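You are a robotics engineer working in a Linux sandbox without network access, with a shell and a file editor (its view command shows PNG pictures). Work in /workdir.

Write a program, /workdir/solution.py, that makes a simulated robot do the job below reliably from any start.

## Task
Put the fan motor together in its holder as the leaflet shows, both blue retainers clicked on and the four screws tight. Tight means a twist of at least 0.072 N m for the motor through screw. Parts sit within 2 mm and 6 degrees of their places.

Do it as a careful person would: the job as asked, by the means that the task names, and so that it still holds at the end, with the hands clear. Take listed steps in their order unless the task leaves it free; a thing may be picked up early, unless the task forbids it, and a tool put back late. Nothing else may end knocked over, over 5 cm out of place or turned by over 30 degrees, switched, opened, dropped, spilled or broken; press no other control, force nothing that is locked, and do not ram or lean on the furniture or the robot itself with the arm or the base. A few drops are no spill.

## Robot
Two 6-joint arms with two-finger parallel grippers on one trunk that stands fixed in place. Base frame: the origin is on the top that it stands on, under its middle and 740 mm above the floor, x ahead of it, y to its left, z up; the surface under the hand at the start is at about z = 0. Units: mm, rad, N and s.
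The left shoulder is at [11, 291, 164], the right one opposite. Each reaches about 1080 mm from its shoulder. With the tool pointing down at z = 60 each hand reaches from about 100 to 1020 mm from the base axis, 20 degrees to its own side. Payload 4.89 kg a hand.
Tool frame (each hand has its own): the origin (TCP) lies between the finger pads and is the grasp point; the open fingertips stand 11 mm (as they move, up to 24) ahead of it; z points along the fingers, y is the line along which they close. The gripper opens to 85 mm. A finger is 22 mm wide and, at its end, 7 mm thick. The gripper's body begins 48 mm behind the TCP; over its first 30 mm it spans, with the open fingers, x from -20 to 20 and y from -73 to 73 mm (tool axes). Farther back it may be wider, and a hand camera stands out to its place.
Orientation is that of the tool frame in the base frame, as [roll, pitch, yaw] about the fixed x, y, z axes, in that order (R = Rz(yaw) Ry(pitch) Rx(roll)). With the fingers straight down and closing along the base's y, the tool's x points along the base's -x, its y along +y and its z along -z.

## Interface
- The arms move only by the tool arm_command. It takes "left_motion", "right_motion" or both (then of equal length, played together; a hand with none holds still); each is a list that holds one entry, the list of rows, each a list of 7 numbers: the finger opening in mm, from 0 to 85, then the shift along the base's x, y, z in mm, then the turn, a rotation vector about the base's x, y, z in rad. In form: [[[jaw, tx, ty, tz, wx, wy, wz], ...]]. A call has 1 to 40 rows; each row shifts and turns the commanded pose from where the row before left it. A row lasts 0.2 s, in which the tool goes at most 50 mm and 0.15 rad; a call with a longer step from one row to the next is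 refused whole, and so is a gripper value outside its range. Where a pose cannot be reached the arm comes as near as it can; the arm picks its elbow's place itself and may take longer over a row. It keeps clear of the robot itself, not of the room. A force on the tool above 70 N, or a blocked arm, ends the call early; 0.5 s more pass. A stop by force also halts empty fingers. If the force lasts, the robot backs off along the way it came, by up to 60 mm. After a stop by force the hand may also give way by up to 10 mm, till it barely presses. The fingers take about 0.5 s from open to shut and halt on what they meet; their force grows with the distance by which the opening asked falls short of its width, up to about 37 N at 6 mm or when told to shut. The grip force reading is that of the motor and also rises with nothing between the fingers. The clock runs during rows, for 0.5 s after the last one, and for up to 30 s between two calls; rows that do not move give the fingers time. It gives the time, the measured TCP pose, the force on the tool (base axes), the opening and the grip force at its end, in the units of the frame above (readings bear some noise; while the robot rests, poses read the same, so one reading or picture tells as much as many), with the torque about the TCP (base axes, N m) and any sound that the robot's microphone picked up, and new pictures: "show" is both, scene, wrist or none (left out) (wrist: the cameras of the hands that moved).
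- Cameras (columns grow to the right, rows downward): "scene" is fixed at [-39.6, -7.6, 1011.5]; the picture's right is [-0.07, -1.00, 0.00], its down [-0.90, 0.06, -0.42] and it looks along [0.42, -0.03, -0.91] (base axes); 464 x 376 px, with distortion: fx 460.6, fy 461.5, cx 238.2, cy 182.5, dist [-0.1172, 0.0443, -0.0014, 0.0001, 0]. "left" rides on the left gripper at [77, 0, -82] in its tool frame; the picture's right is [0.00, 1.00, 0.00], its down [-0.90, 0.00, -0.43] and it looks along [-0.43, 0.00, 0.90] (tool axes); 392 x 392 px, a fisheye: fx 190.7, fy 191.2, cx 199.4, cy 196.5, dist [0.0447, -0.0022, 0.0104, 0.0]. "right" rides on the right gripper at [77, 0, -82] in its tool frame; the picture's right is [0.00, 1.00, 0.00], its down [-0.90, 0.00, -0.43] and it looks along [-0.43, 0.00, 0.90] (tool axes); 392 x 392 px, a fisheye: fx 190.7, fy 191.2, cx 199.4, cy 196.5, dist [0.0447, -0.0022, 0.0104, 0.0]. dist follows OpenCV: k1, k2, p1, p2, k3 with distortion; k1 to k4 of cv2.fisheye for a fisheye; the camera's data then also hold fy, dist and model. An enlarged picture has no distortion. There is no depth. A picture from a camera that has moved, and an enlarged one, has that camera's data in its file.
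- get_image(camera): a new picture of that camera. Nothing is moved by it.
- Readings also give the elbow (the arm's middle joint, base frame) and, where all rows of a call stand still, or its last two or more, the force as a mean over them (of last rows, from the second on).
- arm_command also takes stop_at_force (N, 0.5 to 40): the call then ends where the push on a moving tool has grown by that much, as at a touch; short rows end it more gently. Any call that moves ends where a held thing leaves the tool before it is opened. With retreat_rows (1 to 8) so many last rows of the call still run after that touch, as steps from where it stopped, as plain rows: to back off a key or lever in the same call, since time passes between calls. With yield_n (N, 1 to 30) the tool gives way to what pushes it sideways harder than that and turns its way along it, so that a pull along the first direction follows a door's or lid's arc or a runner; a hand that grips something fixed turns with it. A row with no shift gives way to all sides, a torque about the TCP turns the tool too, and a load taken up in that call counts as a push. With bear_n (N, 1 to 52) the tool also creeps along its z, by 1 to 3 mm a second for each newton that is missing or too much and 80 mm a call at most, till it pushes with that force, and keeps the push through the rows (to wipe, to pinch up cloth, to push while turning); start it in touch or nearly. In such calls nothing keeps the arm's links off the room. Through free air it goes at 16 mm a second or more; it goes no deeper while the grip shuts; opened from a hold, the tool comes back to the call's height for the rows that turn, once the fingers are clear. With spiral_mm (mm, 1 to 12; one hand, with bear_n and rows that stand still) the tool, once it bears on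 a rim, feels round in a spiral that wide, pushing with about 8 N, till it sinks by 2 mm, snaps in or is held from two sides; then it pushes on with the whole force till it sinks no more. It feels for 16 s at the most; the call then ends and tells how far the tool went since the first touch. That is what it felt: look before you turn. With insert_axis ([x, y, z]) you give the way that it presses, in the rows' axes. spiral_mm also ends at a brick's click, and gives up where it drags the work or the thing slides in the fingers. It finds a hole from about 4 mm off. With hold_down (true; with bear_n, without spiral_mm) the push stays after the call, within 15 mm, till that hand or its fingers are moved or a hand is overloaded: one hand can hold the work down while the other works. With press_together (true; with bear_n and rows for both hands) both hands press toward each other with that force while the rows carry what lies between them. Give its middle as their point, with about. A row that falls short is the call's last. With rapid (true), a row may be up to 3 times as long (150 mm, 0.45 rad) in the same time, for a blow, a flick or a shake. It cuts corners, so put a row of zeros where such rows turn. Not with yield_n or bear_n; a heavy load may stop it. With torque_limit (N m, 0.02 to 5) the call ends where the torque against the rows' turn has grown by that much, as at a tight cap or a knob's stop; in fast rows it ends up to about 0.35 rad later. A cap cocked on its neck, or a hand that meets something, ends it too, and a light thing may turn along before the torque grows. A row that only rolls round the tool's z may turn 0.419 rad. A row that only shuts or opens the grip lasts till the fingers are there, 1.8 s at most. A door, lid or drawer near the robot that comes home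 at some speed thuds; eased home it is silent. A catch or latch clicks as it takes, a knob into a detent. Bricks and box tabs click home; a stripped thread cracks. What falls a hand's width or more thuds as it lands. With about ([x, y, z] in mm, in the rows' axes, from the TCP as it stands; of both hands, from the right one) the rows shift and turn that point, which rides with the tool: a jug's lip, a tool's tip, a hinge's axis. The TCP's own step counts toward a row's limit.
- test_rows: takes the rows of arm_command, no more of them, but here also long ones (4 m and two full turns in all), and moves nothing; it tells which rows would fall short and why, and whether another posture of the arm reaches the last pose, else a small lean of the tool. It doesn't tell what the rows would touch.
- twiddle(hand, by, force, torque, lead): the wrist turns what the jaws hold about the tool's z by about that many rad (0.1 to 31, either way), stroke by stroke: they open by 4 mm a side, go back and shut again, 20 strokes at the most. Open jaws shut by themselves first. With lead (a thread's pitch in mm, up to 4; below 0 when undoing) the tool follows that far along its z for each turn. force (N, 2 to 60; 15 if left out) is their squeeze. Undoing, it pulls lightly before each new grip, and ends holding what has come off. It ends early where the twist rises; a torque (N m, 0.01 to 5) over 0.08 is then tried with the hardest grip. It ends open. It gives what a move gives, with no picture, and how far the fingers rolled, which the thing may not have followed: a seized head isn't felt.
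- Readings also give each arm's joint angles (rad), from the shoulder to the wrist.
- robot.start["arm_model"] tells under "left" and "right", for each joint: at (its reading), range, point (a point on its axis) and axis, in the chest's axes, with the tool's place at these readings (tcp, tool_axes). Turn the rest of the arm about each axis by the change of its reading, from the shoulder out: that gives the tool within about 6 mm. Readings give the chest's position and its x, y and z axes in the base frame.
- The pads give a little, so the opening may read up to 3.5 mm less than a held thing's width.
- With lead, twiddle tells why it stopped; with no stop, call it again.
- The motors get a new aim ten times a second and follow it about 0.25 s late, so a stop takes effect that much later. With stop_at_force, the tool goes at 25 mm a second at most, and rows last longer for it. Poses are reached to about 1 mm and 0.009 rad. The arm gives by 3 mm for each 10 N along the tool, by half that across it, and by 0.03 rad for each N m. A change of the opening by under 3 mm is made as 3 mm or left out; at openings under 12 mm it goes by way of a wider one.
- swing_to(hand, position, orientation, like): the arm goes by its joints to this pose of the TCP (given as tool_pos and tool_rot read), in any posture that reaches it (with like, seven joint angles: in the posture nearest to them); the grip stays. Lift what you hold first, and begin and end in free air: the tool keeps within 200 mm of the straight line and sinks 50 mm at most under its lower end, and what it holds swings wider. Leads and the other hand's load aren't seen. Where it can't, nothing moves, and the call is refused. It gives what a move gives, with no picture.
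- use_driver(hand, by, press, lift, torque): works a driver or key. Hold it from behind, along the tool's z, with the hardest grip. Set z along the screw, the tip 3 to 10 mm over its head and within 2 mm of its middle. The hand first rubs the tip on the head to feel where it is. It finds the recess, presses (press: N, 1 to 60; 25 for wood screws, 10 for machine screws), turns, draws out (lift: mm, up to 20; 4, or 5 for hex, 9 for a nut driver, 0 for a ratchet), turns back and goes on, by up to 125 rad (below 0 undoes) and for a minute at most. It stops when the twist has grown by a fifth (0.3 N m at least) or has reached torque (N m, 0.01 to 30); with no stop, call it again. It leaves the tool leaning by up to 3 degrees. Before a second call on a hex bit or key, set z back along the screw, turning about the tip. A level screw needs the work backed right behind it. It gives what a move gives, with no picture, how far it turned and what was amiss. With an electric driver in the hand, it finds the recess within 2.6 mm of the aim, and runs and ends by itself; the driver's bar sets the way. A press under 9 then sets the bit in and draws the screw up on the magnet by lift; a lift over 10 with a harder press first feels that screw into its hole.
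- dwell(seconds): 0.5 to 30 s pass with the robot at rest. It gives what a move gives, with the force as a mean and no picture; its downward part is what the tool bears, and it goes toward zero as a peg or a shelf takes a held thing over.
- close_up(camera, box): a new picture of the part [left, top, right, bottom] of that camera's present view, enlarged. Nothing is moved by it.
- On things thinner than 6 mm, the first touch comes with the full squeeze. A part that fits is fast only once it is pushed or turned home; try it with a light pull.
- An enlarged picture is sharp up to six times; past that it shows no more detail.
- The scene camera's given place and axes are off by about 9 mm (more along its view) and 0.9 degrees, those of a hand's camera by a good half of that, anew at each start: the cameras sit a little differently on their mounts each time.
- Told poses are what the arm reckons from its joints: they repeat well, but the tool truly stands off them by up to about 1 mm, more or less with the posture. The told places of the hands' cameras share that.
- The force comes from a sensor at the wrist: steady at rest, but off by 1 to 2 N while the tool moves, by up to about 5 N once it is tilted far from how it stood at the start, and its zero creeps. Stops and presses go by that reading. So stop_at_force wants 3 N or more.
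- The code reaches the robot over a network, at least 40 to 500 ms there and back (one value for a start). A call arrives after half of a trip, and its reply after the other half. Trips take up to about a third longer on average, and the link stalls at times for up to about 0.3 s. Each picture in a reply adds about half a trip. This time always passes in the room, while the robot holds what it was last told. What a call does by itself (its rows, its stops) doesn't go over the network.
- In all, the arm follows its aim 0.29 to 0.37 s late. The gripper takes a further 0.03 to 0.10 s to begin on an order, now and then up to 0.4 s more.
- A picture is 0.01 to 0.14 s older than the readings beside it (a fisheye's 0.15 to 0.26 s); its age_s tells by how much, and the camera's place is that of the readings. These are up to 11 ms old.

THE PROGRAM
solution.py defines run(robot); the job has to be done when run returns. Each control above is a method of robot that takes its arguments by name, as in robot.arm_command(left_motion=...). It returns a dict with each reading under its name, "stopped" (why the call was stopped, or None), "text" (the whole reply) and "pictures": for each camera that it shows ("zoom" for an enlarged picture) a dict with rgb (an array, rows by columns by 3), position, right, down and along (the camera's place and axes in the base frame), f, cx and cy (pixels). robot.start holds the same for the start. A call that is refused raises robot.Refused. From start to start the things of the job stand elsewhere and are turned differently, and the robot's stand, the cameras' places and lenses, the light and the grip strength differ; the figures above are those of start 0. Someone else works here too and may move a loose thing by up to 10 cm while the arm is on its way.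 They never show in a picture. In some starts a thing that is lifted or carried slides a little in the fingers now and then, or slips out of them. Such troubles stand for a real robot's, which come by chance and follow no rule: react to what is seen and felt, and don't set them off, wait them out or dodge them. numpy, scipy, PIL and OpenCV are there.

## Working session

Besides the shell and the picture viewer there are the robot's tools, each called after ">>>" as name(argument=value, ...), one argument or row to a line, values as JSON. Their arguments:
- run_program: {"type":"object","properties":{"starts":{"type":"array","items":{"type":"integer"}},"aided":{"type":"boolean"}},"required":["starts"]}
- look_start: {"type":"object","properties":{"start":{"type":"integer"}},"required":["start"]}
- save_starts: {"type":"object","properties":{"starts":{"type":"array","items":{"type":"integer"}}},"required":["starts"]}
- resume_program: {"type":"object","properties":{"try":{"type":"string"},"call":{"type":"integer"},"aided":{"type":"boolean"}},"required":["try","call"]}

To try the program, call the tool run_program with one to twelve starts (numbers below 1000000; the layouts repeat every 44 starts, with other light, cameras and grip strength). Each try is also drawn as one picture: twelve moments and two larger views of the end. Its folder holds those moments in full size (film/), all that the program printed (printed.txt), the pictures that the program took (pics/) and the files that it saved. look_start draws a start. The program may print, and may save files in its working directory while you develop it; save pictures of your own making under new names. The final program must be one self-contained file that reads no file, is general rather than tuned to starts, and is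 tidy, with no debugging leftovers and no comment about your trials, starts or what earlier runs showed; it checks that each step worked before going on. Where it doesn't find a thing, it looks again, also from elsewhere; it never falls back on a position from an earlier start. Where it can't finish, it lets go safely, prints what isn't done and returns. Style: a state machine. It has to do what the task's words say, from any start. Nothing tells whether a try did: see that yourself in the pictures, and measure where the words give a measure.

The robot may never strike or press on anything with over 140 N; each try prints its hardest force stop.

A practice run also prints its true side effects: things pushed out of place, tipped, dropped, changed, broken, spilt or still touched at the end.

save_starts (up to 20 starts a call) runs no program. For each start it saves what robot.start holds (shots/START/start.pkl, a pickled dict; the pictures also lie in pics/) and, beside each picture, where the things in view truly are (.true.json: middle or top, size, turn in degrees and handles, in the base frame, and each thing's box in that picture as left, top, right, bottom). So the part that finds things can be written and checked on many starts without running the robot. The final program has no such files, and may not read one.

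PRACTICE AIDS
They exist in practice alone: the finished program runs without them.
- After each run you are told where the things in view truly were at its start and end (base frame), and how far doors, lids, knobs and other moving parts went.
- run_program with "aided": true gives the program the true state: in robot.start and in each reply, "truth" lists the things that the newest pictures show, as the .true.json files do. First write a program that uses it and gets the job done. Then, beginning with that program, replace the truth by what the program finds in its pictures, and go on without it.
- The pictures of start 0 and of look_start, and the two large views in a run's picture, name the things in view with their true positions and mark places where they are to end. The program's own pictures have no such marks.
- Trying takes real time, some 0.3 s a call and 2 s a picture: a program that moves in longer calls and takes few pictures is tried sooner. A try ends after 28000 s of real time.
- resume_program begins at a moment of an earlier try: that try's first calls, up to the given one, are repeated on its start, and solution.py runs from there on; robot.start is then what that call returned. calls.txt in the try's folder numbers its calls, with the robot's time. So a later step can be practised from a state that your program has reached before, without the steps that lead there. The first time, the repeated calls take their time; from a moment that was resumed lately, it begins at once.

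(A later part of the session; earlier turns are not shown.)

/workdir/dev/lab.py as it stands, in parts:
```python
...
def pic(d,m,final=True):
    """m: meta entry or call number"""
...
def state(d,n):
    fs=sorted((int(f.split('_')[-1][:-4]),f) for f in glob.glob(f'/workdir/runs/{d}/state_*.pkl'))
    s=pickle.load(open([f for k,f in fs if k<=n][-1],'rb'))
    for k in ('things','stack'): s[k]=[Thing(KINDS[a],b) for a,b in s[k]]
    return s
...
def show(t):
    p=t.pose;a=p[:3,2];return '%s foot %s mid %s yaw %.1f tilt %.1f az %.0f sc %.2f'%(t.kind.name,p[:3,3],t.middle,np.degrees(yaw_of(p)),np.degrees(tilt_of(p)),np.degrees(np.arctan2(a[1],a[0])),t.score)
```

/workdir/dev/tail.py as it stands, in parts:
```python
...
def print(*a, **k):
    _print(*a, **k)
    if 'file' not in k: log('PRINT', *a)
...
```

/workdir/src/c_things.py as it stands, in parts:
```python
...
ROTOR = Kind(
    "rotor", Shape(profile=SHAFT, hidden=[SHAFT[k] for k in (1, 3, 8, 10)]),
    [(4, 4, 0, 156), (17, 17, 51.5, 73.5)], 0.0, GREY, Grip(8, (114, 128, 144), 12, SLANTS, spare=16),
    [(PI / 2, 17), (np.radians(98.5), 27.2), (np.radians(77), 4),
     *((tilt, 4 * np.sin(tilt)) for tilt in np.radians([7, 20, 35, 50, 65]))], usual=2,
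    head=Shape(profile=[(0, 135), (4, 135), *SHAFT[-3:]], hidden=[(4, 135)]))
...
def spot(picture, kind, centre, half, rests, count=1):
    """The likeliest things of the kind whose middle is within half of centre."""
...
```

>>> run_program(
  starts=[0,1,2,3,4,5,6,7,8,9,10,11],
  aided=true,
)

```text
start 0: the program ran to its end; ended at 799 s after 445 calls; force stops 0; side effects: none; picture: runs/023_start0/film.png
truly, at the start (base frame, mm): rear end shield middle [160.0, -6.0, 17.0], turned 100.0 degrees; wound stator middle [261.0, 200.0, 21.0], turned 173.0 degrees; front end shield middle [437.0, 94.0, 18.0], turned 31.0 degrees; motor rotor middle [377.0, 213.0, 78.0], turned 143.0 degrees; black spacer sleeve middle [234.0, -220.0, 5.0], turned 45.0 degrees; oil felt ring middle [229.0, -64.0, 5.0], turned -110.0 degrees; bronze bush middle [165.0, -142.0, 6.0], turned -128.0 degrees; red thrust washer middle [183.0, -193.0, 2.0], turned -98.0 degrees; oil felt ring middle [267.0, 92.0, 5.0], turned 158.0 degrees; bronze bush middle [448.0, -21.0, 6.0], turned 33.0 degrees; red thrust washer middle [315.0, -348.0, 2.0], turned -104.0 degrees; blue bearing retainer middle [156.0, -300.0, 5.0], turned 89.0 degrees; blue bearing retainer middle [382.0, -115.0, 5.0], turned -115.0 degrees; motor through screw middle [410.0, -190.0, 30.0], turned -90.0 degrees; motor through screw middle [410.0, -220.0, 30.0], turned -90.0 degrees; motor through screw middle [410.0, -250.0, 30.0], turned -90.0 degrees
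truly, at the end (base frame, mm): rear end shield middle [320.0, -25.0, 47.0], turned 90.0 degrees; wound stator middle [320.0, -25.0, 70.0], turned -180.0 degrees; front end shield middle [437.0, 94.0, 18.0], turned 31.0 degrees; motor rotor middle [376.0, 207.0, 72.0], turned 147.0 degrees; black spacer sleeve middle [234.0, -220.0, 5.0], turned 45.0 degrees; oil felt ring middle [321.0, -25.0, 45.0], turned -110.0 degrees; bronze bush middle [165.0, -142.0, 6.0], turned -128.0 degrees; red thrust washer middle [321.0, -25.0, 56.0], turned -151.0 degrees; oil felt ring middle [267.0, 92.0, 5.0], turned 158.0 degrees; bronze bush middle [320.0, -25.0, 46.0], turned 33.0 degrees; red thrust washer middle [315.0, -348.0, 2.0], turned -104.0 degrees; blue bearing retainer middle [156.0, -300.0, 5.0], turned 89.0 degrees; blue bearing retainer middle [320.0, -25.0, 51.0], turned -115.0 degrees; motor through screw middle [410.0, -190.0, 30.0], turned -90.0 degrees; motor through screw middle [410.0, -220.0, 30.0], turned -90.0 degrees; motor through screw middle [410.0, -250.0, 30.0], turned -90.0 degrees
click: the right hand was stopped: stopped in row 3 (right hand): the held thing left the tool; the commanded pose is now the measured one
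place: the washer can't be brought to its place
place: the washer can't be brought to its place
pick: the rotor is no longer where it was seen
pick: the rotor is no longer where it was seen
pick: neither hand can get at the rotor
pick: neither hand can get at the rotor
pick: neither hand can get at the rotor
pick: neither hand can get at the rotor
pick: neither hand can get at the rotor
pick: neither hand can get at the rotor
not done: rotor
not done: sleeve
not done: washer
not done: front end shield
not done: screw
not done: screw
not done: screw
not done: screw
not done: driver
not done: bush
not done: felt ring
not done: retainer

start 1: the program ran to its end; ended at 1676 s after 930 calls; force stops 0; side effects: none; picture: runs/023_start1/film.png
truly, at the start (base frame, mm): rear end shield middle [417.0, -106.0, 17.0], turned 4.0 degrees; wound stator middle [197.0, 126.0, 21.0], turned 178.0 degrees; front end shield middle [219.0, 263.0, 18.0], turned 117.0 degrees; motor rotor middle [394.0, 26.0, 17.0], turned -99.0 degrees; black spacer sleeve middle [412.0, -278.0, 5.0], turned 112.0 degrees; oil felt ring middle [282.0, -189.0, 5.0], turned -174.0 degrees; bronze bush middle [259.0, -126.0, 6.0], turned -164.0 degrees; red thrust washer middle [195.0, -319.0, 2.0], turned -106.0 degrees; oil felt ring middle [81.0, -55.0, 5.0], turned -65.0 degrees; bronze bush middle [136.0, -61.0, 6.0], turned 146.0 degrees; red thrust washer middle [169.0, -271.0, 2.0], turned -83.0 degrees; blue bearing retainer middle [267.0, 65.0, 5.0], turned 39.0 degrees; blue bearing retainer middle [413.0, -207.0, 5.0], turned 148.0 degrees; motor through screw middle [360.0, -190.0, 30.0], turned -90.0 degrees; motor through screw middle [360.0, -220.0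, 30.0], turned -90.0 degrees; motor through screw middle [360.0, -250.0, 30.0], turned -90.0 degrees
truly, at the end (base frame, mm): rear end shield middle [270.0, -24.0, 47.0], turned 0.0 degrees; wound stator middle [270.0, -25.0, 70.0], turned 180.0 degrees; front end shield middle [270.0, -24.0, 93.0], turned 90.0 degrees; motor rotor middle [270.0, -24.0, 86.0], turned 56.0 degrees; black spacer sleeve middle [270.0, -24.0, 86.0], turned 90.0 degrees; oil felt ring middle [270.0, -25.0, 45.0], turned -160.0 degrees; bronze bush middle [270.0, -24.0, 46.0], turned 167.0 degrees; red thrust washer middle [270.0, -24.0, 93.0], turned -137.0 degrees; oil felt ring middle [81.0, -56.0, 5.0], turned -65.0 degrees; bronze bush middle [270.0, -24.0, 112.0], turned 116.0 degrees; blue bearing retainer middle [270.0, -24.0, 51.0], turned 39.0 degrees; blue bearing retainer middle [413.0, -207.0, 5.0], turned 148.0 degrees; motor through screw middle [295.0, 0.0, 78.0], turned 103.0 degrees; motor through screw middle [246.0, -49.0, 78.0], turned -140.0 degrees; motor through screw middle [246.0, 0.0, 78.0], turned 2.0 degrees; motor through screw middle [295.0, -49.0, 78.0], turned -158.0 degrees
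pick: the fingers did not close on the washer
pick: the washer is no longer where it was seen
pick: the felt ring is not where the fingers took it
pick: the felt ring is no longer where it was seen
pick: the felt ring is not where the fingers took it
pick: the felt ring is no longer where it was seen
pick: the felt ring is not where the fingers took it
pick: the felt ring is no longer where it was seen
pick: the felt ring is not where the fingers took it
pick: the felt ring is no longer where it was seen
not done: felt ring
not done: retainer

start 2: the program ran to its end; ended at 1574 s after 789 calls; force stops 0; side effects: none; picture: runs/023_start2/film.png
truly, at the start (base frame, mm): rear end shield middle [321.0, 284.0, 17.0], turned 6.0 degrees; wound stator middle [371.0, 106.0, 21.0], turned -25.0 degrees; front end shield middle [168.0, 215.0, 18.0], turned 22.0 degrees; motor rotor middle [164.0, 67.0, 17.0], turned 146.0 degrees; black spacer sleeve middle [430.0, 21.0, 5.0], turned -120.0 degrees; oil felt ring middle [303.0, -439.0, 5.0], turned 153.0 degrees; bronze bush middle [511.0, 42.0, 6.0], turned -6.0 degrees; red thrust washer middle [348.0, -252.0, 2.0], turned -116.0 degrees; oil felt ring middle [485.0, 114.0, 5.0], turned -44.0 degrees; bronze bush middle [421.0, -95.0, 6.0], turned 99.0 degrees; red thrust washer middle [300.0, -245.0, 2.0], turned -79.0 degrees; blue bearing retainer middle [501.0, -142.0, 5.0], turned -173.0 degrees; blue bearing retainer middle [182.0, -345.0, 5.0], turned -103.0 degrees; motor through screw middle [410.0, -190.0, 30.0], turned -90.0 degrees; motor through screw middle [410.0, -220.0, 30.0], turned -90.0 degrees; motor through screw middle [410.0, -250.0, 30.0], turned -90.0 degrees
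truly, at the end (base frame, mm): rear end shield middle [320.0, -25.0, 47.0], turned 0.0 degrees; wound stator middle [320.0, -25.0, 70.0], turned -1.0 degrees; front end shield middle [320.0, -24.0, 93.0], turned -1.0 degrees; motor rotor middle [320.0, -24.0, 86.0], turned 91.0 degrees; black spacer sleeve middle [320.0, -24.0, 86.0], turned -128.0 degrees; bronze bush middle [320.0, -24.0, 112.0], turned -6.0 degrees; red thrust washer middle [320.0, -24.0, 93.0], turned -116.0 degrees; oil felt ring middle [320.0, -24.0, 45.0], turned -38.0 degrees; bronze bush middle [320.0, -24.0, 46.0], turned 98.0 degrees; red thrust washer middle [320.0, -24.0, 56.0], turned -79.0 degrees; blue bearing retainer middle [320.0, -25.0, 51.0], turned 172.0 degrees; blue bearing retainer middle [320.0, -24.0, 116.0], turned -73.0 degrees; motor through screw middle [345.0, 0.0, 78.0], turned 103.0 degrees; motor through screw middle [295.0, -49.0, 78.0], turned -125.0 degrees; motor through screw middle [296.0, 0.0, 78.0], turned 4.0 degrees; motor through screw middle [344.0, -49.0, 78.0], turned -157.0 degrees
pick: the felt ring is not where the fingers took it
pick: the felt ring is no longer where it was seen

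start 3: the program ran to its end; ended at 410 s after 244 calls; force stops 0; side effects: motor retainer2 is still touched; picture: runs/023_start3/film.png
truly, at the start (base frame, mm): rear end shield middle [122.0, 268.0, 17.0], turned -168.0 degrees; wound stator middle [343.0, 108.0, 21.0], turned 179.0 degrees; front end shield middle [223.0, 311.0, 18.0], turned 90.0 degrees; motor rotor middle [347.0, -60.0, 17.0], turned -27.0 degrees; black spacer sleeve middle [85.0, 93.0, 5.0], turned 12.0 degrees; oil felt ring middle [170.0, -76.0, 5.0], turned 128.0 degrees; bronze bush middle [429.0, -305.0, 6.0], turned -51.0 degrees; red thrust washer middle [153.0, -318.0, 2.0], turned -65.0 degrees; oil felt ring middle [315.0, -171.0, 5.0], turned 147.0 degrees; bronze bush middle [194.0, -437.0, 6.0], turned -106.0 degrees; red thrust washer middle [309.0, -316.0, 2.0], turned -75.0 degrees; blue bearing retainer middle [435.0, -183.0, 5.0], turned -86.0 degrees; blue bearing retainer middle [176.0, -206.0, 5.0], turned 48.0 degrees; motor through screw middle [360.0, -190.0, 30.0], turned -90.0 degrees; motor through screw middle [360.0, -220.0, 30.0], turned -90.0 degrees; motor through screw middle [360.0, -250.0, 30.0], turned -90.0 degrees
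truly, at the end (base frame, mm): rear end shield middle [270.0, -25.0, 47.0], turned 180.0 degrees; wound stator middle [343.0, 108.0, 21.0], turned 179.0 degrees; front end shield middle [223.0, 311.0, 18.0], turned 90.0 degrees; motor rotor middle [347.0, -60.0, 17.0], turned -27.0 degrees; black spacer sleeve middle [85.0, 93.0, 5.0], turned 12.0 degrees; oil felt ring middle [270.0, -24.0, 45.0], turned 128.0 degrees; bronze bush middle [270.0, -25.0, 46.0], turned -5.0 degrees; red thrust washer middle [153.0, -318.0, 2.0], turned -65.0 degrees; oil felt ring middle [315.0, -171.0, 5.0], turned 147.0 degrees; bronze bush middle [194.0, -437.0, 6.0], turned -106.0 degrees; red thrust washer middle [309.0, -316.0, 2.0], turned -75.0 degrees; blue bearing retainer middle [435.0, -183.0, 5.0], turned -86.0 degrees; blue bearing retainer middle [176.0, -206.0, 54.0], turned 48.0 degrees; motor through screw middle [360.0, -280.0, 30.0], turned -90.0 degrees; way bar (green end pushed in: it drives in; red: o middle [364.0, -385.0, 108.0], slid to 5.0 (shut -5.0, open 5.0); electric cross screwdriver shaft middle [370.0, -385.0, 55.0], turned to -0.0 degrees (shut 0.0, open 360.0)
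truly, parts that move: way bar (green end pushed in: it drives in; red: o slides from -5 (shut) to 5 (open) mm: 5 at the start, 5 to 5 on the way, 5 at the end; electric cross screwdriver shaft turns from 0 (shut) to 360 (open) degrees: -0 at the start, -0 to -0 on the way, -0 at the end
place: the retainer can't be brought to its place
place: the retainer can't be brought to its place
put_aside: the retainer can't be brought to its place
place: the retainer can't be brought to its place
put_aside: the retainer can't be brought to its place
place: the retainer can't be brought to its place
put_aside: the retainer can't be brought to its place
place: the retainer can't be brought to its place
not done: retainer
not done: washer
not done: stator
not done: rotor
not done: sleeve
not done: washer
not done: front end shield
not done: screw
not done: screw
not done: screw
not done: screw
not done: driver
not done: bush
not done: felt ring
not done: retainer
finish: the retainer can't be brought to its place

start 4: the program ran to its end; ended at 710 s after 506 calls; force stops 0; side effects: motor front is still touched; picture: runs/023_start4/film.png
truly, at the start (base frame, mm): rear end shield middle [305.0, 152.0, 17.0], turned 30.0 degrees; wound stator middle [377.0, 345.0, 21.0], turned 138.0 degrees; front end shield middle [137.0, 250.0, 18.0], turned 16.0 degrees; motor rotor middle [483.0, 46.0, 17.0], turned -149.0 degrees; black spacer sleeve middle [226.0, -135.0, 5.0], turned -81.0 degrees; oil felt ring middle [220.0, -309.0, 5.0], turned 112.0 degrees; bronze bush middle [452.0, -39.0, 6.0], turned -19.0 degrees; red thrust washer middle [276.0, -246.0, 2.0], turned -94.0 degrees; oil felt ring middle [273.0, -143.0, 5.0], turned 54.0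 degrees; bronze bush middle [268.0, -312.0, 6.0], turned 38.0 degrees; red thrust washer middle [273.0, -187.0, 2.0], turned -93.0 degrees; blue bearing retainer middle [478.0, -210.0, 5.0], turned -79.0 degrees; blue bearing retainer middle [393.0, -27.0, 5.0], turned 118.0 degrees; motor through screw middle [410.0, -140.0, 30.0], turned -90.0 degrees; motor through screw middle [410.0, -170.0, 30.0], turned -90.0 degrees; motor through screw middle [410.0, -200.0, 30.0], turned -90.0 degrees
truly, at the end (base frame, mm): rear end shield middle [320.0, 25.0, 47.0], turned 0.0 degrees; wound stator middle [319.0, 24.0, 70.0], turned 180.0 degrees; front end shield middle [137.0, 250.0, 59.0], turned 16.0 degrees; motor rotor middle [320.0, 25.0, 86.0], turned 90.0 degrees; bronze bush middle [320.0, 25.0, 46.0], turned -19.0 degrees; red thrust washer middle [320.0, 26.0, 93.0], turned -95.0 degrees; oil felt ring middle [320.0, 25.0, 45.0], turned 55.0 degrees; red thrust washer middle [320.0, 25.0, 56.0], turned -92.0 degrees; blue bearing retainer middle [478.0, -210.0, 5.0], turned -79.0 degrees; blue bearing retainer middle [320.0, 25.0, 51.0], turned 132.0 degrees; motor through screw middle [410.0, -140.0, 30.0], turned -90.0 degrees; motor through screw middle [410.0, -170.0, 30.0], turned -90.0 degrees; motor through screw middle [410.0, -200.0, 30.0], turned -90.0 degrees; motor through screw middle [410.0, -230.0, 30.0], turned -90.0 degrees; leaflet middle [635.0, 42.0, 133.0], turned -90.0 degrees
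put_aside: the front end shield can't be brought to its place
put_aside: the front end shield can't be brought to its place
put_aside: the front end shield can't be brought to its place
put_aside: the front end shield can't be brought to its place
put_aside: the front end shield can't be brought to its place
put_aside: the front end shield can't be brought to its place
put_aside: the front end shield can't be brought to its place
put_aside: the front end shield can't be brought to its place
not done: front end shield
not done: screw
not done: screw
not done: screw
not done: screw
not done: driver
not done: bush
not done: felt ring
not done: retainer
finish: the front end shield can't be brought to its place

start 5: the program did not end by itself; ended at 441 s after 258 calls; force stops 0; side effects: none; picture: runs/023_start5/film.png
truly, at the start (base frame, mm): rear end shield middle [471.0, 64.0, 17.0], turned -171.0 degrees; wound stator middle [140.0, 76.0, 21.0], turned -131.0 degrees; front end shield middle [240.0, 332.0, 18.0], turned 3.0 degrees; motor rotor middle [456.0, 174.0, 17.0], turned 73.0 degrees; black spacer sleeve middle [431.0, -34.0, 5.0], turned 94.0 degrees; oil felt ring middle [196.0, -33.0, 5.0], turned 10.0 degrees; bronze bush middle [295.0, -59.0, 6.0], turned 2.0 degrees; red thrust washer middle [200.0, -93.0, 2.0], turned -87.0 degrees; oil felt ring middle [311.0, 265.0, 5.0], turned -133.0 degrees; bronze bush middle [247.0, -286.0, 6.0], turned -68.0 degrees; red thrust washer middle [207.0, -154.0, 2.0], turned -65.0 degrees; blue bearing retainer middle [252.0, 200.0, 5.0], turned -96.0 degrees; blue bearing retainer middle [241.0, 32.0, 5.0], turned 52.0 degrees; motor through screw middle [410.0, -90.0,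 30.0], turned -90.0 degrees; motor through screw middle [410.0, -120.0, 30.0], turned -90.0 degrees; motor through screw middle [410.0, -150.0, 30.0], turned -90.0 degrees
truly, at the end (base frame, mm): rear end shield middle [320.0, 75.0, 47.0], turned -180.0 degrees; wound stator middle [321.0, 75.0, 70.0], turned -90.0 degrees; front end shield middle [240.0, 332.0, 18.0], turned 3.0 degrees; motor rotor middle [456.0, 174.0, 17.0], turned 73.0 degrees; black spacer sleeve middle [431.0, -34.0, 5.0], turned 94.0 degrees; oil felt ring middle [321.0, 75.0, 45.0], turned 8.0 degrees; bronze bush middle [321.0, 75.0, 46.0], turned 2.0 degrees; red thrust washer middle [320.0, 75.0, 56.0], turned -88.0 degrees; oil felt ring middle [311.0, 265.0, 5.0], turned -133.0 degrees; bronze bush middle [247.0, -286.0, 6.0], turned -68.0 degrees; red thrust washer middle [207.0, -154.0, 2.0], turned -65.0 degrees; blue bearing retainer middle [252.0, 200.0, 5.0], turned -96.0 degrees; blue bearing retainer middle [320.0, 75.0, 51.0], turned 53.0 degrees; motor through screw middle [410.0, -90.0, 30.0], turned -90.0 degrees; motor through screw middle [410.0, -120.0, 30.0], turned -90.0 degrees; motor through screw middle [410.0, -150.0, 30.0], turned -90.0 degrees
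click: the left hand was stopped: stopped in row 3 (left hand): the held thing left the tool; the commanded pose is now the measured one

start 6: the program ran to its end; ended at 878 s after 450 calls; force stops 0; side effects: none; picture: runs/023_start6/film.png
truly, at the start (base frame, mm): rear end shield middle [148.0, 35.0, 17.0], turned 82.0 degrees; wound stator middle [429.0, 160.0, 21.0], turned 70.0 degrees; front end shield middle [257.0, 142.0, 18.0], turned -163.0 degrees; motor rotor middle [384.0, -10.0, 17.0], turned 52.0 degrees; black spacer sleeve middle [248.0, -320.0, 5.0], turned -163.0 degrees; oil felt ring middle [325.0, -165.0, 5.0], turned -88.0 degrees; bronze bush middle [447.0, -287.0, 6.0], turned 159.0 degrees; red thrust washer middle [259.0, -406.0, 2.0], turned -102.0 degrees; oil felt ring middle [200.0, -233.0, 5.0], turned -12.0 degrees; bronze bush middle [411.0, -289.0, 6.0], turned -78.0 degrees; red thrust washer middle [197.0, -283.0, 2.0], turned -113.0 degrees; blue bearing retainer middle [169.0, -457.0, 5.0], turned 117.0 degrees; blue bearing retainer middle [276.0, -243.0, 5.0], turned -79.0 degrees; motor through screw middle [360.0, -240.0, 30.0], turned -90.0 degrees; motor through screw middle [360.0, -270.0, 30.0], turned -90.0 degrees; motor through screw middle [360.0, -300.0, 30.0], turned -90.0 degrees
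truly, at the end (base frame, mm): rear end shield middle [270.0, -74.0, 47.0], turned 90.0 degrees; wound stator middle [270.0, -75.0, 70.0], turned 90.0 degrees; front end shield middle [257.0, 142.0, 18.0], turned -163.0 degrees; motor rotor middle [270.0, -74.0, 86.0], turned 90.0 degrees; black spacer sleeve middle [270.0, -74.0, 86.0], turned -147.0 degrees; oil felt ring middle [270.0, -74.0, 45.0], turned -138.0 degrees; bronze bush middle [447.0, -287.0, 6.0], turned 159.0 degrees; red thrust washer middle [270.0, -74.0, 93.0], turned -148.0 degrees; oil felt ring middle [200.0, -233.0, 5.0], turned -12.0 degrees; bronze bush middle [270.0, -74.0, 46.0], turned -83.0 degrees; red thrust washer middle [270.0, -74.0, 56.0], turned -94.0 degrees; blue bearing retainer middle [169.0, -457.0, 5.0], turned 117.0 degrees; blue bearing retainer middle [270.0, -74.0, 51.0], turned -79.0 degrees; motor through screw middle [360.0, -240.0, 30.0], turned -90.0 degrees; motor through screw middle [360.0, -270.0, 30.0], turned -90.0 degrees; motor through screw middle [360.0, -300.0, 30.0], turned -90.0 degrees
place: the washer can't be brought to its place
place: the washer can't be brought to its place
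pick: the left hand was stopped: stopped in row 24 (left hand): the arm was blocked; the commanded pose is now the measured one
find: the left hand was stopped: stopped in row 4 (left hand): the arm was blocked; the commanded pose is now the measured one
find: the left hand was stopped: stopped in row 4 (left hand): the arm was blocked; the commanded pose is now the measured one
pick: the left hand was stopped: stopped in row 24 (left hand): the arm was blocked; the commanded pose is now the measured one
pick: the left hand was stopped: stopped in row 24 (left hand): the arm was blocked; the commanded pose is now the measured one
find: the left hand was stopped: stopped in row 4 (left hand): the arm was blocked; the commanded pose is now the measured one
pick: the left hand was stopped: stopped in row 24 (left hand): the arm was blocked; the commanded pose is now the measured one
find: the left hand was stopped: stopped in row 4 (left hand): the arm was blocked; the commanded pose is now the measured one
not done: front end shield
not done: screw
not done: screw
not done: screw
not done: screw
not done: driver
not done: bush
not done: felt ring
not done: retainer

start 7: the program ran to its end; ended at 1111 s after 836 calls; force stops 2, the hardest at 70 N; side effects: none; picture: runs/023_start7/film.png
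truly, at the start (base frame, mm): rear end shield middle [371.0, 86.0, 17.0], turned 116.0 degrees; wound stator middle [197.0, 51.0, 21.0], turned -159.0 degrees; front end shield middle [196.0, 217.0, 18.0], turned -90.0 degrees; motor rotor middle [489.0, 299.0, 16.0], turned -61.0 degrees; black spacer sleeve middle [180.0, -218.0, 5.0], turned -34.0 degrees; oil felt ring middle [459.0, 102.0, 5.0], turned 149.0 degrees; bronze bush middle [259.0, -264.0, 6.0], turned 9.0 degrees; red thrust washer middle [320.0, -183.0, 2.0], turned -76.0 degrees; oil felt ring middle [236.0, -216.0, 5.0], turned 17.0 degrees; bronze bush middle [171.0, -126.0, 6.0], turned 22.0 degrees; red thrust washer middle [360.0, -325.0, 2.0], turned -99.0 degrees; blue bearing retainer middle [291.0, -123.0, 5.0], turned -73.0 degrees; blue bearing retainer middle [228.0, -112.0, 5.0], turned -158.0 degrees; motor through screw middle [410.0, -190.0, 30.0], turned -90.0 degrees; motor through screw middle [410.0, -220.0, 30.0], turned -90.0 degrees; motor through screw middle [410.0, -250.0, 30.0], turned -90.0 degrees
truly, at the end (base frame, mm): rear end shield middle [320.0, -25.0, 47.0], turned 90.0 degrees; wound stator middle [320.0, -25.0, 70.0], turned 180.0 degrees; front end shield middle [196.0, 217.0, 18.0], turned -90.0 degrees; motor rotor middle [320.0, -26.0, 86.0], turned 33.0 degrees; black spacer sleeve middle [320.0, -25.0, 86.0], turned 178.0 degrees; oil felt ring middle [320.0, -26.0, 45.0], turned 103.0 degrees; bronze bush middle [259.0, -264.0, 6.0], turned 9.0 degrees; red thrust washer middle [320.0, -26.0, 56.0], turned -77.0 degrees; oil felt ring middle [236.0, -216.0, 5.0], turned 17.0 degrees; bronze bush middle [320.0, -26.0, 46.0], turned 23.0 degrees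; red thrust washer middle [371.0, -329.0, 2.0], turned -94.0 degrees; blue bearing retainer middle [320.0, -25.0, 51.0], turned -44.0 degrees; blue bearing retainer middle [228.0, -112.0, 5.0], turned -158.0 degrees; motor through screw middle [410.0, -190.0, 30.0], turned -90.0 degrees; motor through screw middle [410.0, -220.0, 30.0], turned -90.0 degrees; motor through screw middle [410.0, -250.0, 30.0], turned -90.0 degrees
place: the sleeve can't be brought to its place
place: the sleeve can't be brought to its place
place: the sleeve can't be brought to its place
pick: the washer is not where the fingers took it
pick: the washer is no longer where it was seen
pick: the right hand was stopped: stopped in row 1 (right hand): the force on the tool passed its limit at 70 N (the readings are from after the stop); the commanded pose is now the measured one
pick: the washer is not where the fingers took it
pick: the washer is no longer where it was seen
pick: the washer is not where the fingers took it
pick: the washer is no longer where it was seen
pick: the right hand was stopped: stopped in row 1 (right hand): the force on the tool passed its limit at 70 N (the readings are from after the stop); the commanded pose is now the measured one
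not done: washer
not done: front end shield
not done: screw
not done: screw
not done: screw
not done: screw
not done: driver
not done: bush
not done: felt ring
not done: retainer

start 8: the program ran to its end; ended at 2225 s after 1545 calls; force stops 0; side effects: none; picture: runs/023_start8/film.png
truly, at the start (base frame, mm): rear end shield middle [376.0, 124.0, 17.0], turned -37.0 degrees; wound stator middle [252.0, -139.0, 21.0], turned -16.0 degrees; front end shield middle [426.0, 307.0, 18.0], turned -120.0 degrees; motor rotor middle [215.0, 215.0, 17.0], turned 66.0 degrees; black spacer sleeve middle [316.0, -198.0, 5.0], turned 95.0 degrees; oil felt ring middle [304.0, -271.0, 5.0], turned 92.0 degrees; bronze bush middle [353.0, -249.0, 6.0], turned -58.0 degrees; red thrust washer middle [224.0, -220.0, 2.0], turned -124.0 degrees; oil felt ring middle [128.0, -137.0, 5.0], turned -81.0 degrees; bronze bush middle [440.0, 38.0, 6.0], turned -107.0 degrees; red thrust washer middle [351.0, -317.0, 7.0], turned -95.0 degrees; blue bearing retainer middle [299.0, -378.0, 5.0], turned -24.0 degrees; blue bearing retainer middle [433.0, -81.0, 5.0], turned 154.0 degrees; motor through screw middle [410.0, -190.0, 30.0], turned -90.0 degrees; motor through screw middle [410.0, -220.0, 30.0], turned -90.0 degrees; motor through screw middle [410.0, -250.0, 30.0], turned -90.0 degrees
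truly, at the end (base frame, mm): rear end shield middle [320.0, -25.0, 47.0], turned 0.0 degrees; wound stator middle [320.0, -25.0, 70.0], turned 0.0 degrees; front end shield middle [426.0, 307.0, 18.0], turned -120.0 degrees; motor rotor middle [321.0, -25.0, 86.0], turned 45.0 degrees; black spacer sleeve middle [321.0, -26.0, 86.0], turned 92.0 degrees; oil felt ring middle [304.0, -271.0, 5.0], turned 92.0 degrees; bronze bush middle [353.0, -249.0, 6.0], turned -58.0 degrees; bronze bush middle [321.0, -25.0, 46.0], turned -111.0 degrees; blue bearing retainer middle [299.0, -378.0, 5.0], turned -24.0 degrees; blue bearing retainer middle [320.0, -25.0, 51.0], turned 155.0 degrees; motor through screw middle [410.0, -190.0, 30.0], turned -90.0 degrees; motor through screw middle [410.0, -220.0, 30.0], turned -90.0 degrees; motor through screw middle [410.0, -250.0, 30.0], turned -90.0 degrees; motor through screw middle [410.0, -280.0, 30.0], turned -90.0 degrees; electric cross screwdriver middle [419.0, -385.0, 159.0], turned -90.0 degrees; way bar (green end pushed in: it drives in; red: o middle [414.0, -385.0, 108.0], slid to 5.0 (shut -5.0, open 5.0)
truly, parts that move: way bar (green end pushed in: it drives in; red: o slides from -5 (shut) to 5 (open) mm: 5 at the start, 5 to 5 on the way, 5 at the end
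pick: the sleeve is no longer where it was seen
pick: the fingers did not close on the sleeve
pick: the sleeve is no longer where it was seen
find: no washer is to be seen
find: no washer is to be seen
find: no washer is to be seen
find: no washer is to be seen
find: no washer is to be seen
find: no washer is to be seen
find: no washer is to be seen
find: no washer is to be seen
not done: washer
not done: front end shield
not done: screw
not done: screw
not done: screw
not done: screw
not done: driver
not done: bush
not done: felt ring
not done: retainer

start 9: the program ran to its end; ended at 443 s after 278 calls; force stops 0; side effects: none; picture: runs/023_start9/film.png
truly, at the start (base frame, mm): rear end shield middle [469.0, -98.0, 17.0], turned 127.0 degrees; wound stator middle [473.0, 150.0, 21.0], turned -17.0 degrees; front end shield middle [222.0, 137.0, 18.0], turned -74.0 degrees; motor rotor middle [318.0, 284.0, 17.0], turned 98.0 degrees; black spacer sleeve middle [262.0, -142.0, 5.0], turned -64.0 degrees; oil felt ring middle [117.0, -239.0, 5.0], turned -179.0 degrees; bronze bush middle [405.0, 30.0, 6.0], turned -124.0 degrees; red thrust washer middle [236.0, -353.0, 2.0], turned -70.0 degrees; oil felt ring middle [381.0, 100.0, 5.0], turned 69.0 degrees; bronze bush middle [357.0, -225.0, 6.0], turned 92.0 degrees; red thrust washer middle [282.0, -229.0, 2.0], turned -64.0 degrees; blue bearing retainer middle [497.0, -186.0, 5.0], turned -6.0 degrees; motor through screw middle [410.0, -190.0, 30.0], turned -90.0 degrees; motor through screw middle [410.0, -220.0, 30.0], turned -90.0 degrees; motor through screw middle [410.0, -250.0, 30.0], turned -90.0 degrees; motor through screw middle [410.0, -280.0, 30.0], turned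 -90.0 degrees
truly, at the end (base frame, mm): rear end shield middle [321.0, -25.0, 47.0], turned 90.0 degrees; wound stator middle [473.0, 150.0, 21.0], turned -17.0 degrees; front end shield middle [222.0, 137.0, 18.0], turned -74.0 degrees; motor rotor middle [318.0, 284.0, 17.0], turned 98.0 degrees; black spacer sleeve middle [262.0, -142.0, 5.0], turned -64.0 degrees; oil felt ring middle [117.0, -239.0, 5.0], turned -179.0 degrees; bronze bush middle [320.0, -28.0, 46.0], turned -121.0 degrees; red thrust washer middle [236.0, -353.0, 2.0], turned -70.0 degrees; oil felt ring middle [320.0, -32.0, 53.0], turned 73.0 degrees; bronze bush middle [357.0, -225.0, 6.0], turned 92.0 degrees; red thrust washer middle [282.0, -229.0, 2.0], turned -64.0 degrees; blue bearing retainer middle [455.0, -68.0, 5.0], turned -43.0 degrees; blue bearing retainer middle [161.0, -315.0, 5.0], turned -96.0 degrees; motor through screw middle [410.0, -190.0, 30.0], turned -90.0 degrees; motor through screw middle [410.0, -220.0, 30.0], turned -90.0 degrees; motor through screw middle [410.0, -250.0, 30.0], turned -90.0 degrees
place: the left hand was stopped: stopped in row 2 (left hand): the held thing left the tool; the commanded pose is now the measured one
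place: the left hand was stopped: stopped in row 10 (left hand): the held thing left the tool; the commanded pose is now the measured one
confirm: the retainer does not sit in its place
click: the fingers did not meet the retainer
click: the left hand was stopped: stopped in row 3 (left hand): the held thing left the tool; the commanded pose is now the measured one
click: the fingers did not meet the retainer
click: the left hand was stopped: stopped in row 3 (left hand): the held thing left the tool; the commanded pose is now the measured one
click: the left hand was stopped: stopped in row 2 (left hand): the held thing left the tool; the commanded pose is now the measured one
confirm: the retainer does not sit in its place
not done: retainer
not done: washer
not done: stator
not done: rotor
not done: sleeve
not done: washer
not done: front end shield
not done: screw
not done: screw
not done: screw
not done: screw
not done: driver
not done: bush
not done: felt ring
not done: retainer

start 10: the program ran to its end; ended at 1854 s after 1335 calls; force stops 0; side effects: none; picture: runs/023_start10/film.png
truly, at the start (base frame, mm): rear end shield middle [130.0, -9.0, 17.0], turned 78.0 degrees; wound stator middle [324.0, 61.0, 21.0], turned 54.0 degrees; front end shield middle [316.0, 186.0, 18.0], turned 15.0 degrees; motor rotor middle [460.0, -81.0, 17.0], turned -142.0 degrees; black spacer sleeve middle [464.0, -207.0, 5.0], turned 72.0 degrees; oil felt ring middle [228.0, -55.0, 5.0], turned -141.0 degrees; bronze bush middle [244.0, 32.0, 6.0], turned -77.0 degrees; red thrust washer middle [288.0, -406.0, 2.0], turned -83.0 degrees; oil felt ring middle [148.0, -100.0, 5.0], turned 17.0 degrees; bronze bush middle [277.0, -272.0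, 6.0], turned -124.0 degrees; red thrust washer middle [345.0, -291.0, 2.0], turned -68.0 degrees; blue bearing retainer middle [94.0, -250.0, 5.0], turned -148.0 degrees; blue bearing retainer middle [234.0, -193.0, 5.0], turned -148.0 degrees; motor through screw middle [410.0, -240.0, 30.0], turned -90.0 degrees; motor through screw middle [410.0, -270.0, 30.0], turned -90.0 degrees; motor through screw middle [410.0, -300.0, 30.0], turned -90.0 degrees
truly, at the end (base frame, mm): rear end shield middle [320.0, -75.0, 47.0], turned 90.0 degrees; wound stator middle [320.0, -75.0, 70.0], turned 90.0 degrees; front end shield middle [320.0, -76.0, 94.0], turned 0.0 degrees; motor rotor middle [321.0, -76.0, 86.0], turned -180.0 degrees; black spacer sleeve middle [321.0, -76.0, 86.0], turned 21.0 degrees; oil felt ring middle [320.0, -76.0, 45.0], turned -143.0 degrees; bronze bush middle [321.0, -76.0, 46.0], turned -84.0 degrees; red thrust washer middle [321.0, -76.0, 93.0], turned -84.0 degrees; oil felt ring middle [148.0, -100.0, 5.0], turned 17.0 degrees; bronze bush middle [277.0, -272.0, 6.0], turned -124.0 degrees; red thrust washer middle [321.0, -76.0, 56.0], turned -73.0 degrees; blue bearing retainer middle [94.0, -250.0, 5.0], turned -148.0 degrees; blue bearing retainer middle [320.0, -75.0, 51.0], turned -148.0 degrees; motor through screw middle [345.0, -51.0, 83.0], turned 152.0 degrees; motor through screw middle [296.0, -100.0, 83.0], turned 14.0 degrees; motor through screw middle [296.0, -51.0, 83.0], turned 137.0 degrees
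pick: the stator is no longer where it was seen
pick: the fingers did not close on the sleeve
pick: the fingers did not close on the sleeve
pick: the sleeve is no longer where it was seen
pick: the driver is no longer where it was seen
find: no driver is to be seen
find: no driver is to be seen
find: no driver is to be seen
find: no driver is to be seen
find: no driver is to be seen
find: no driver is to be seen
find: no driver is to be seen
not done: driver
not done: bush
not done: felt ring
not done: retainer

start 11: the program ran to its end; ended at 1486 s after 753 calls; force stops 0; side effects: none; picture: runs/023_start11/film.png
truly, at the start (base frame, mm): rear end shield middle [202.0, 201.0, 17.0], turned -137.0 degrees; wound stator middle [447.0, 416.0, 21.0], turned -15.0 degrees; front end shield middle [283.0, 409.0, 18.0], turned 142.0 degrees; motor rotor middle [417.0, 116.0, 17.0], turned 168.0 degrees; black spacer sleeve middle [437.0, 9.0, 5.0], turned 164.0 degrees; oil felt ring middle [372.0, 249.0, 5.0], turned -171.0 degrees; bronze bush middle [170.0, -106.0, 6.0], turned 156.0 degrees; red thrust washer middle [356.0, -127.0, 2.0], turned -123.0 degrees; oil felt ring middle [354.0, -21.0, 5.0], turned -102.0 degrees; bronze bush middle [409.0, 76.0, 6.0], turned 139.0 degrees; red thrust washer middle [457.0, -110.0, 2.0], turned -100.0 degrees; blue bearing retainer middle [200.0, -1.0, 5.0], turned -157.0 degrees; blue bearing retainer middle [242.0, -100.0, 5.0], turned 178.0 degrees; motor through screw middle [410.0, -90.0, 30.0], turned -90.0 degrees; motor through screw middle [410.0, -120.0, 30.0], turned -90.0 degrees; motor through screw middle [410.0, -150.0, 30.0], turned -90.0 degrees
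truly, at the end (base frame, mm): rear end shield middle [320.0, 75.0, 47.0], turned -180.0 degrees; wound stator middle [320.0, 75.0, 70.0], turned 0.0 degrees; front end shield middle [320.0, 76.0, 93.0], turned 180.0 degrees; motor rotor middle [320.0, 76.0, 86.0], turned 89.0 degrees; black spacer sleeve middle [320.0, 76.0, 86.0], turned 168.0 degrees; oil felt ring middle [372.0, 249.0, 5.0], turned -171.0 degrees; bronze bush middle [320.0, 76.0, 46.0], turned 155.0 degrees; red thrust washer middle [320.0, 76.0, 56.0], turned -124.0 degrees; oil felt ring middle [320.0, 75.0, 45.0], turned -103.0 degrees; bronze bush middle [409.0, 76.0, 6.0], turned 139.0 degrees; red thrust washer middle [320.0, 75.0, 93.0], turned -100.0 degrees; blue bearing retainer middle [320.0, 75.0, 51.0], turned -157.0 degrees; blue bearing retainer middle [242.0, -100.0, 5.0], turned 178.0 degrees; motor through screw middle [344.0, 100.0, 78.0], turned -103.0 degrees; motor through screw middle [295.0, 51.0, 78.0], turned -116.0 degrees; motor through screw middle [295.0, 100.0, 78.0], turned -6.0 degrees
click: the left hand was stopped: stopped in row 3 (left hand): the held thing left the tool; the commanded pose is now the measured one
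pick: the stator is no longer where it was seen
pick: the right hand was stopped: stopped in row 18 (right hand): the arm was blocked (forearm on something outside); the commanded pose is now the measured one
pick: the right hand was stopped: stopped in row 5 (right hand): the arm was blocked (forearm on something outside); the commanded pose is now the measured one
pick: the right hand was stopped: stopped in row 27 (right hand): the arm was blocked (forearm on something outside); the commanded pose is now the measured one
pick: neither hand can get at the bush
pick: neither hand can get at the bush
pick: neither hand can get at the bush
pick: neither hand can get at the bush
pick: neither hand can get at the bush
not done: bush
not done: felt ring
not done: retainer
```

```bash
cd /workdir; for s in 0 5; do grep -n "STATE\|PRINT" runs/023_start$s/log.txt | grep -B1 -A3 "left the tool" | head -8; done; tail -25 runs/023_start5/log.txt | cut -c1-220
```

```text
170: 176  371.5 == STATE CLICK 3 retainer cpu 27
181: 186  392.0 PRINT click: the right hand was stopped: stopped in row 3 (right hand): the held thing left the tool; the commanded pose is now the measured one
182: 186  392.0 == STATE RECOVER 3 retainer cpu 27
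185: 188  395.4 == STATE CONFIRM 3 retainer cpu 27
191: 195  411.1 == STATE FIND 4 washer cpu 27
170: 179  305.5 == STATE CLICK 3 retainer cpu 27
179: 187  319.0 PRINT click: the left hand was stopped: stopped in row 3 (left hand): the held thing left the tool; the commanded pose is now the measured one
180: 187  319.0 == STATE RECOVER 3 retainer cpu 27
183: 189  321.4 == STATE CONFIRM 3 retainer cpu 27
189: 196  334.3 == STATE FIND 4 washer cpu 27
 235  402.8   nominal [-0.65  0.26 35.3 ]
 236  402.8 load right in tool [-1.05  0.31 35.3 ] stator foot [319.35  74.4   79.1 ] mid [319.35  74.44 100.1 ] yaw -179.6 tilt 0.1 sc 0.79 | TRUE [320.0, 75.0, 100.0] yaw -89.0 tilt 0 z [79.0, 122.0] d=[-0.65 -0.56  0.
 237  404.1    . arm r 2  [320.4  74.7 114.5] F [ 0.2 -0.3 -4.9] w 62.0 g 37.7   
 238  405.6    . arm r 4 {'stop_at_force': 5} [321.2  74.9  99.6] F [ 0.3 -0.4 -4.9] w 62.0 g 38.1   
 239  406.7    . arm r 2  [320.3  74.6  97.9] F [ 0.3 -0.4 -4.8] w 62.0 g 38.0   
 240  407.8    . arm r 2  [321.2  74.9  97.5] F [ 0.2 -0.3 -5. ] w 62.0 g 37.4   
 241  408.9    . arm r 2  [321.2  74.9  97.5] F [ 0.1 -0.2 -5. ] w 62.0 g 37.8   
 242  410.0    . arm r 2  [320.7  73.6  97.9] F [ 0.1  0.1 -5. ] w 62.0 g 37.6   
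 243  411.1    . arm r 2  [320.   74.6  97.3] F [ 0.3 -0.2 -5.2] w 62.0 g 37.5   
 244  414.2    . arm r 12 {'stop_at_force': 5} [321.4  74.7  84.4] F [-0.7 -1.2 -1.3] w 62.0 g 37.4   
 244  414.2 lowered foot [320.42  74.41  49.1 ] home [319.68  74.37  49.  ]
 245  415.9    . arm r 2  [321.3  74.6  84.6] F [ 0.3 -0.3 -0.2] w 74.5 g 0.0   
 246  417.4    . arm r 4  [321.8  74.8 125.8] F [-0.2  0.1  0. ] w 74.5 g 0.0   
 246  417.4 == STATE CONFIRM 5 stator cpu 28
 248  419.8    . arm r 8  [319.7  74.  135.3] F [ 0.8  0.1 -0.5] w 74.5 g 0.0   
 251  428.8    . arm r 40  [319.7  73.9 135.2] F [0.3 0.2 0.1] w 74.5 g 0.1   
 252  430.2    . arm r 4  [319.7  73.9 135.1] F [ 0.2 -0.6 -0.2] w 74.5 g 0.0   
 253  430.2   measure stator 0.86 tint [0.66 0.53 0.15]
 253  430.2 sighted stator foot [320.19  74.2   49.23] mid [320.24  74.25  70.23] yaw 0.4 tilt 0.2 sc 0.86 miss [ 0.56 -0.12  0.23] | TRUE [321.0, 75.0, 70.0] yaw -90.0 tilt 0 z [49.0, 91.0] d=[-0.76 -0.75  0.23]
 253  430.2 == STATE FIND 6 rotor cpu 28
 253  430.2 == STATE PICK 6 rotor cpu 28
 255  436.5    . arm r 25  [ 439.7 -309.5  340.7] F [ 0.3 -0.1 -0.2] w 74.5 g 0.1   
 257  441.1    . arm l 19  [489.  162.3  84.8] F [ 0.7 -0.4  0.6] w 24.2 g 0.0   
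 257  441.1 grasp left [489.77 161.84  29.26] [-16.97  -0.27] held [114.     0.    12.48] INDIRECT
 258  441.1   measure rotor 0.69 tint [ 0.1   0.07 -0.32]
```

```bash
cd /workdir && cat runs/023_start5/printed.txt | tail -5; tail -3 runs/023_start5/calls.txt | cut -c1-200; ls runs/023_start5/pics | tail -4; ls -la --time-style=full-iso runs/023_start*/log.txt runs/023_start*/film.png | awk '{print $7,$9}'; free -m; nproc; cat > /tmp/a1.py <<'E'
exec(open('/workdir/dev/lab.py').read())
d='023_start5'
p=pic(d,258);s=state(d,258);t=[t for t in s['things'] if t.kind is ROTOR][0]
print(show(t))
t0=time.time();r=spot(p,ROTOR,t.middle,10,ROTOR.rests);print([show(q) for q in r],time.time()-t0)
import resource;print(resource.getrusage(resource.RUSAGE_SELF).ru_maxrss/1e3)
E
OMP_NUM_THREADS=1 timeout 100 python /tmp/a1.py
```

```text
click: the left hand was stopped: stopped in row 3 (left hand): the held thing left the tool; the commanded pose is now the measured one
256 436.6 s test_rows
257 441.1 s arm_command
258 441.2 s close_up
289_zoom.json
289_zoom.png
295_zoom.json
295_zoom.png
00:00:00.000000000 runs/023_start0/film.png
13:58:18.647664137 runs/023_start0/log.txt
00:00:00.000000000 runs/023_start1/film.png
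14:20:03.179743328 runs/023_start1/log.txt
00:00:00.000000000 runs/023_start10/film.png
14:19:12.078389742 runs/023_start10/log.txt
00:00:00.000000000 runs/023_start11/film.png
14:18:14.153399507 runs/023_start11/log.txt
00:00:00.000000000 runs/023_start2/film.png
14:19:28.671478327 runs/023_start2/log.txt
00:00:00.000000000 runs/023_start3/film.png
13:50:37.442298246 runs/023_start3/log.txt
00:00:00.000000000 runs/023_start4/film.png
13:57:15.990317299 runs/023_start4/log.txt
00:00:00.000000000 runs/023_start5/film.png
13:51:17.122300143 runs/023_start5/log.txt
00:00:00.000000000 runs/023_start6/film.png
14:00:22.670506175 runs/023_start6/log.txt
00:00:00.000000000 runs/023_start7/film.png
14:03:25.618785209 runs/023_start7/log.txt
00:00:00.000000000 runs/023_start8/film.png
14:28:19.170807142 runs/023_start8/log.txt
00:00:00.000000000 runs/023_start9/film.png
13:52:47.920906187 runs/023_start9/log.txt
               total        used        free      shared  buff/cache   available
Mem:            3984         295        3778          13          71        3689
Swap:              0           0           0
2bash:  5362 Killed                     OMP_NUM_THREADS=1 timeout 100 python /tmp/a1.py
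```

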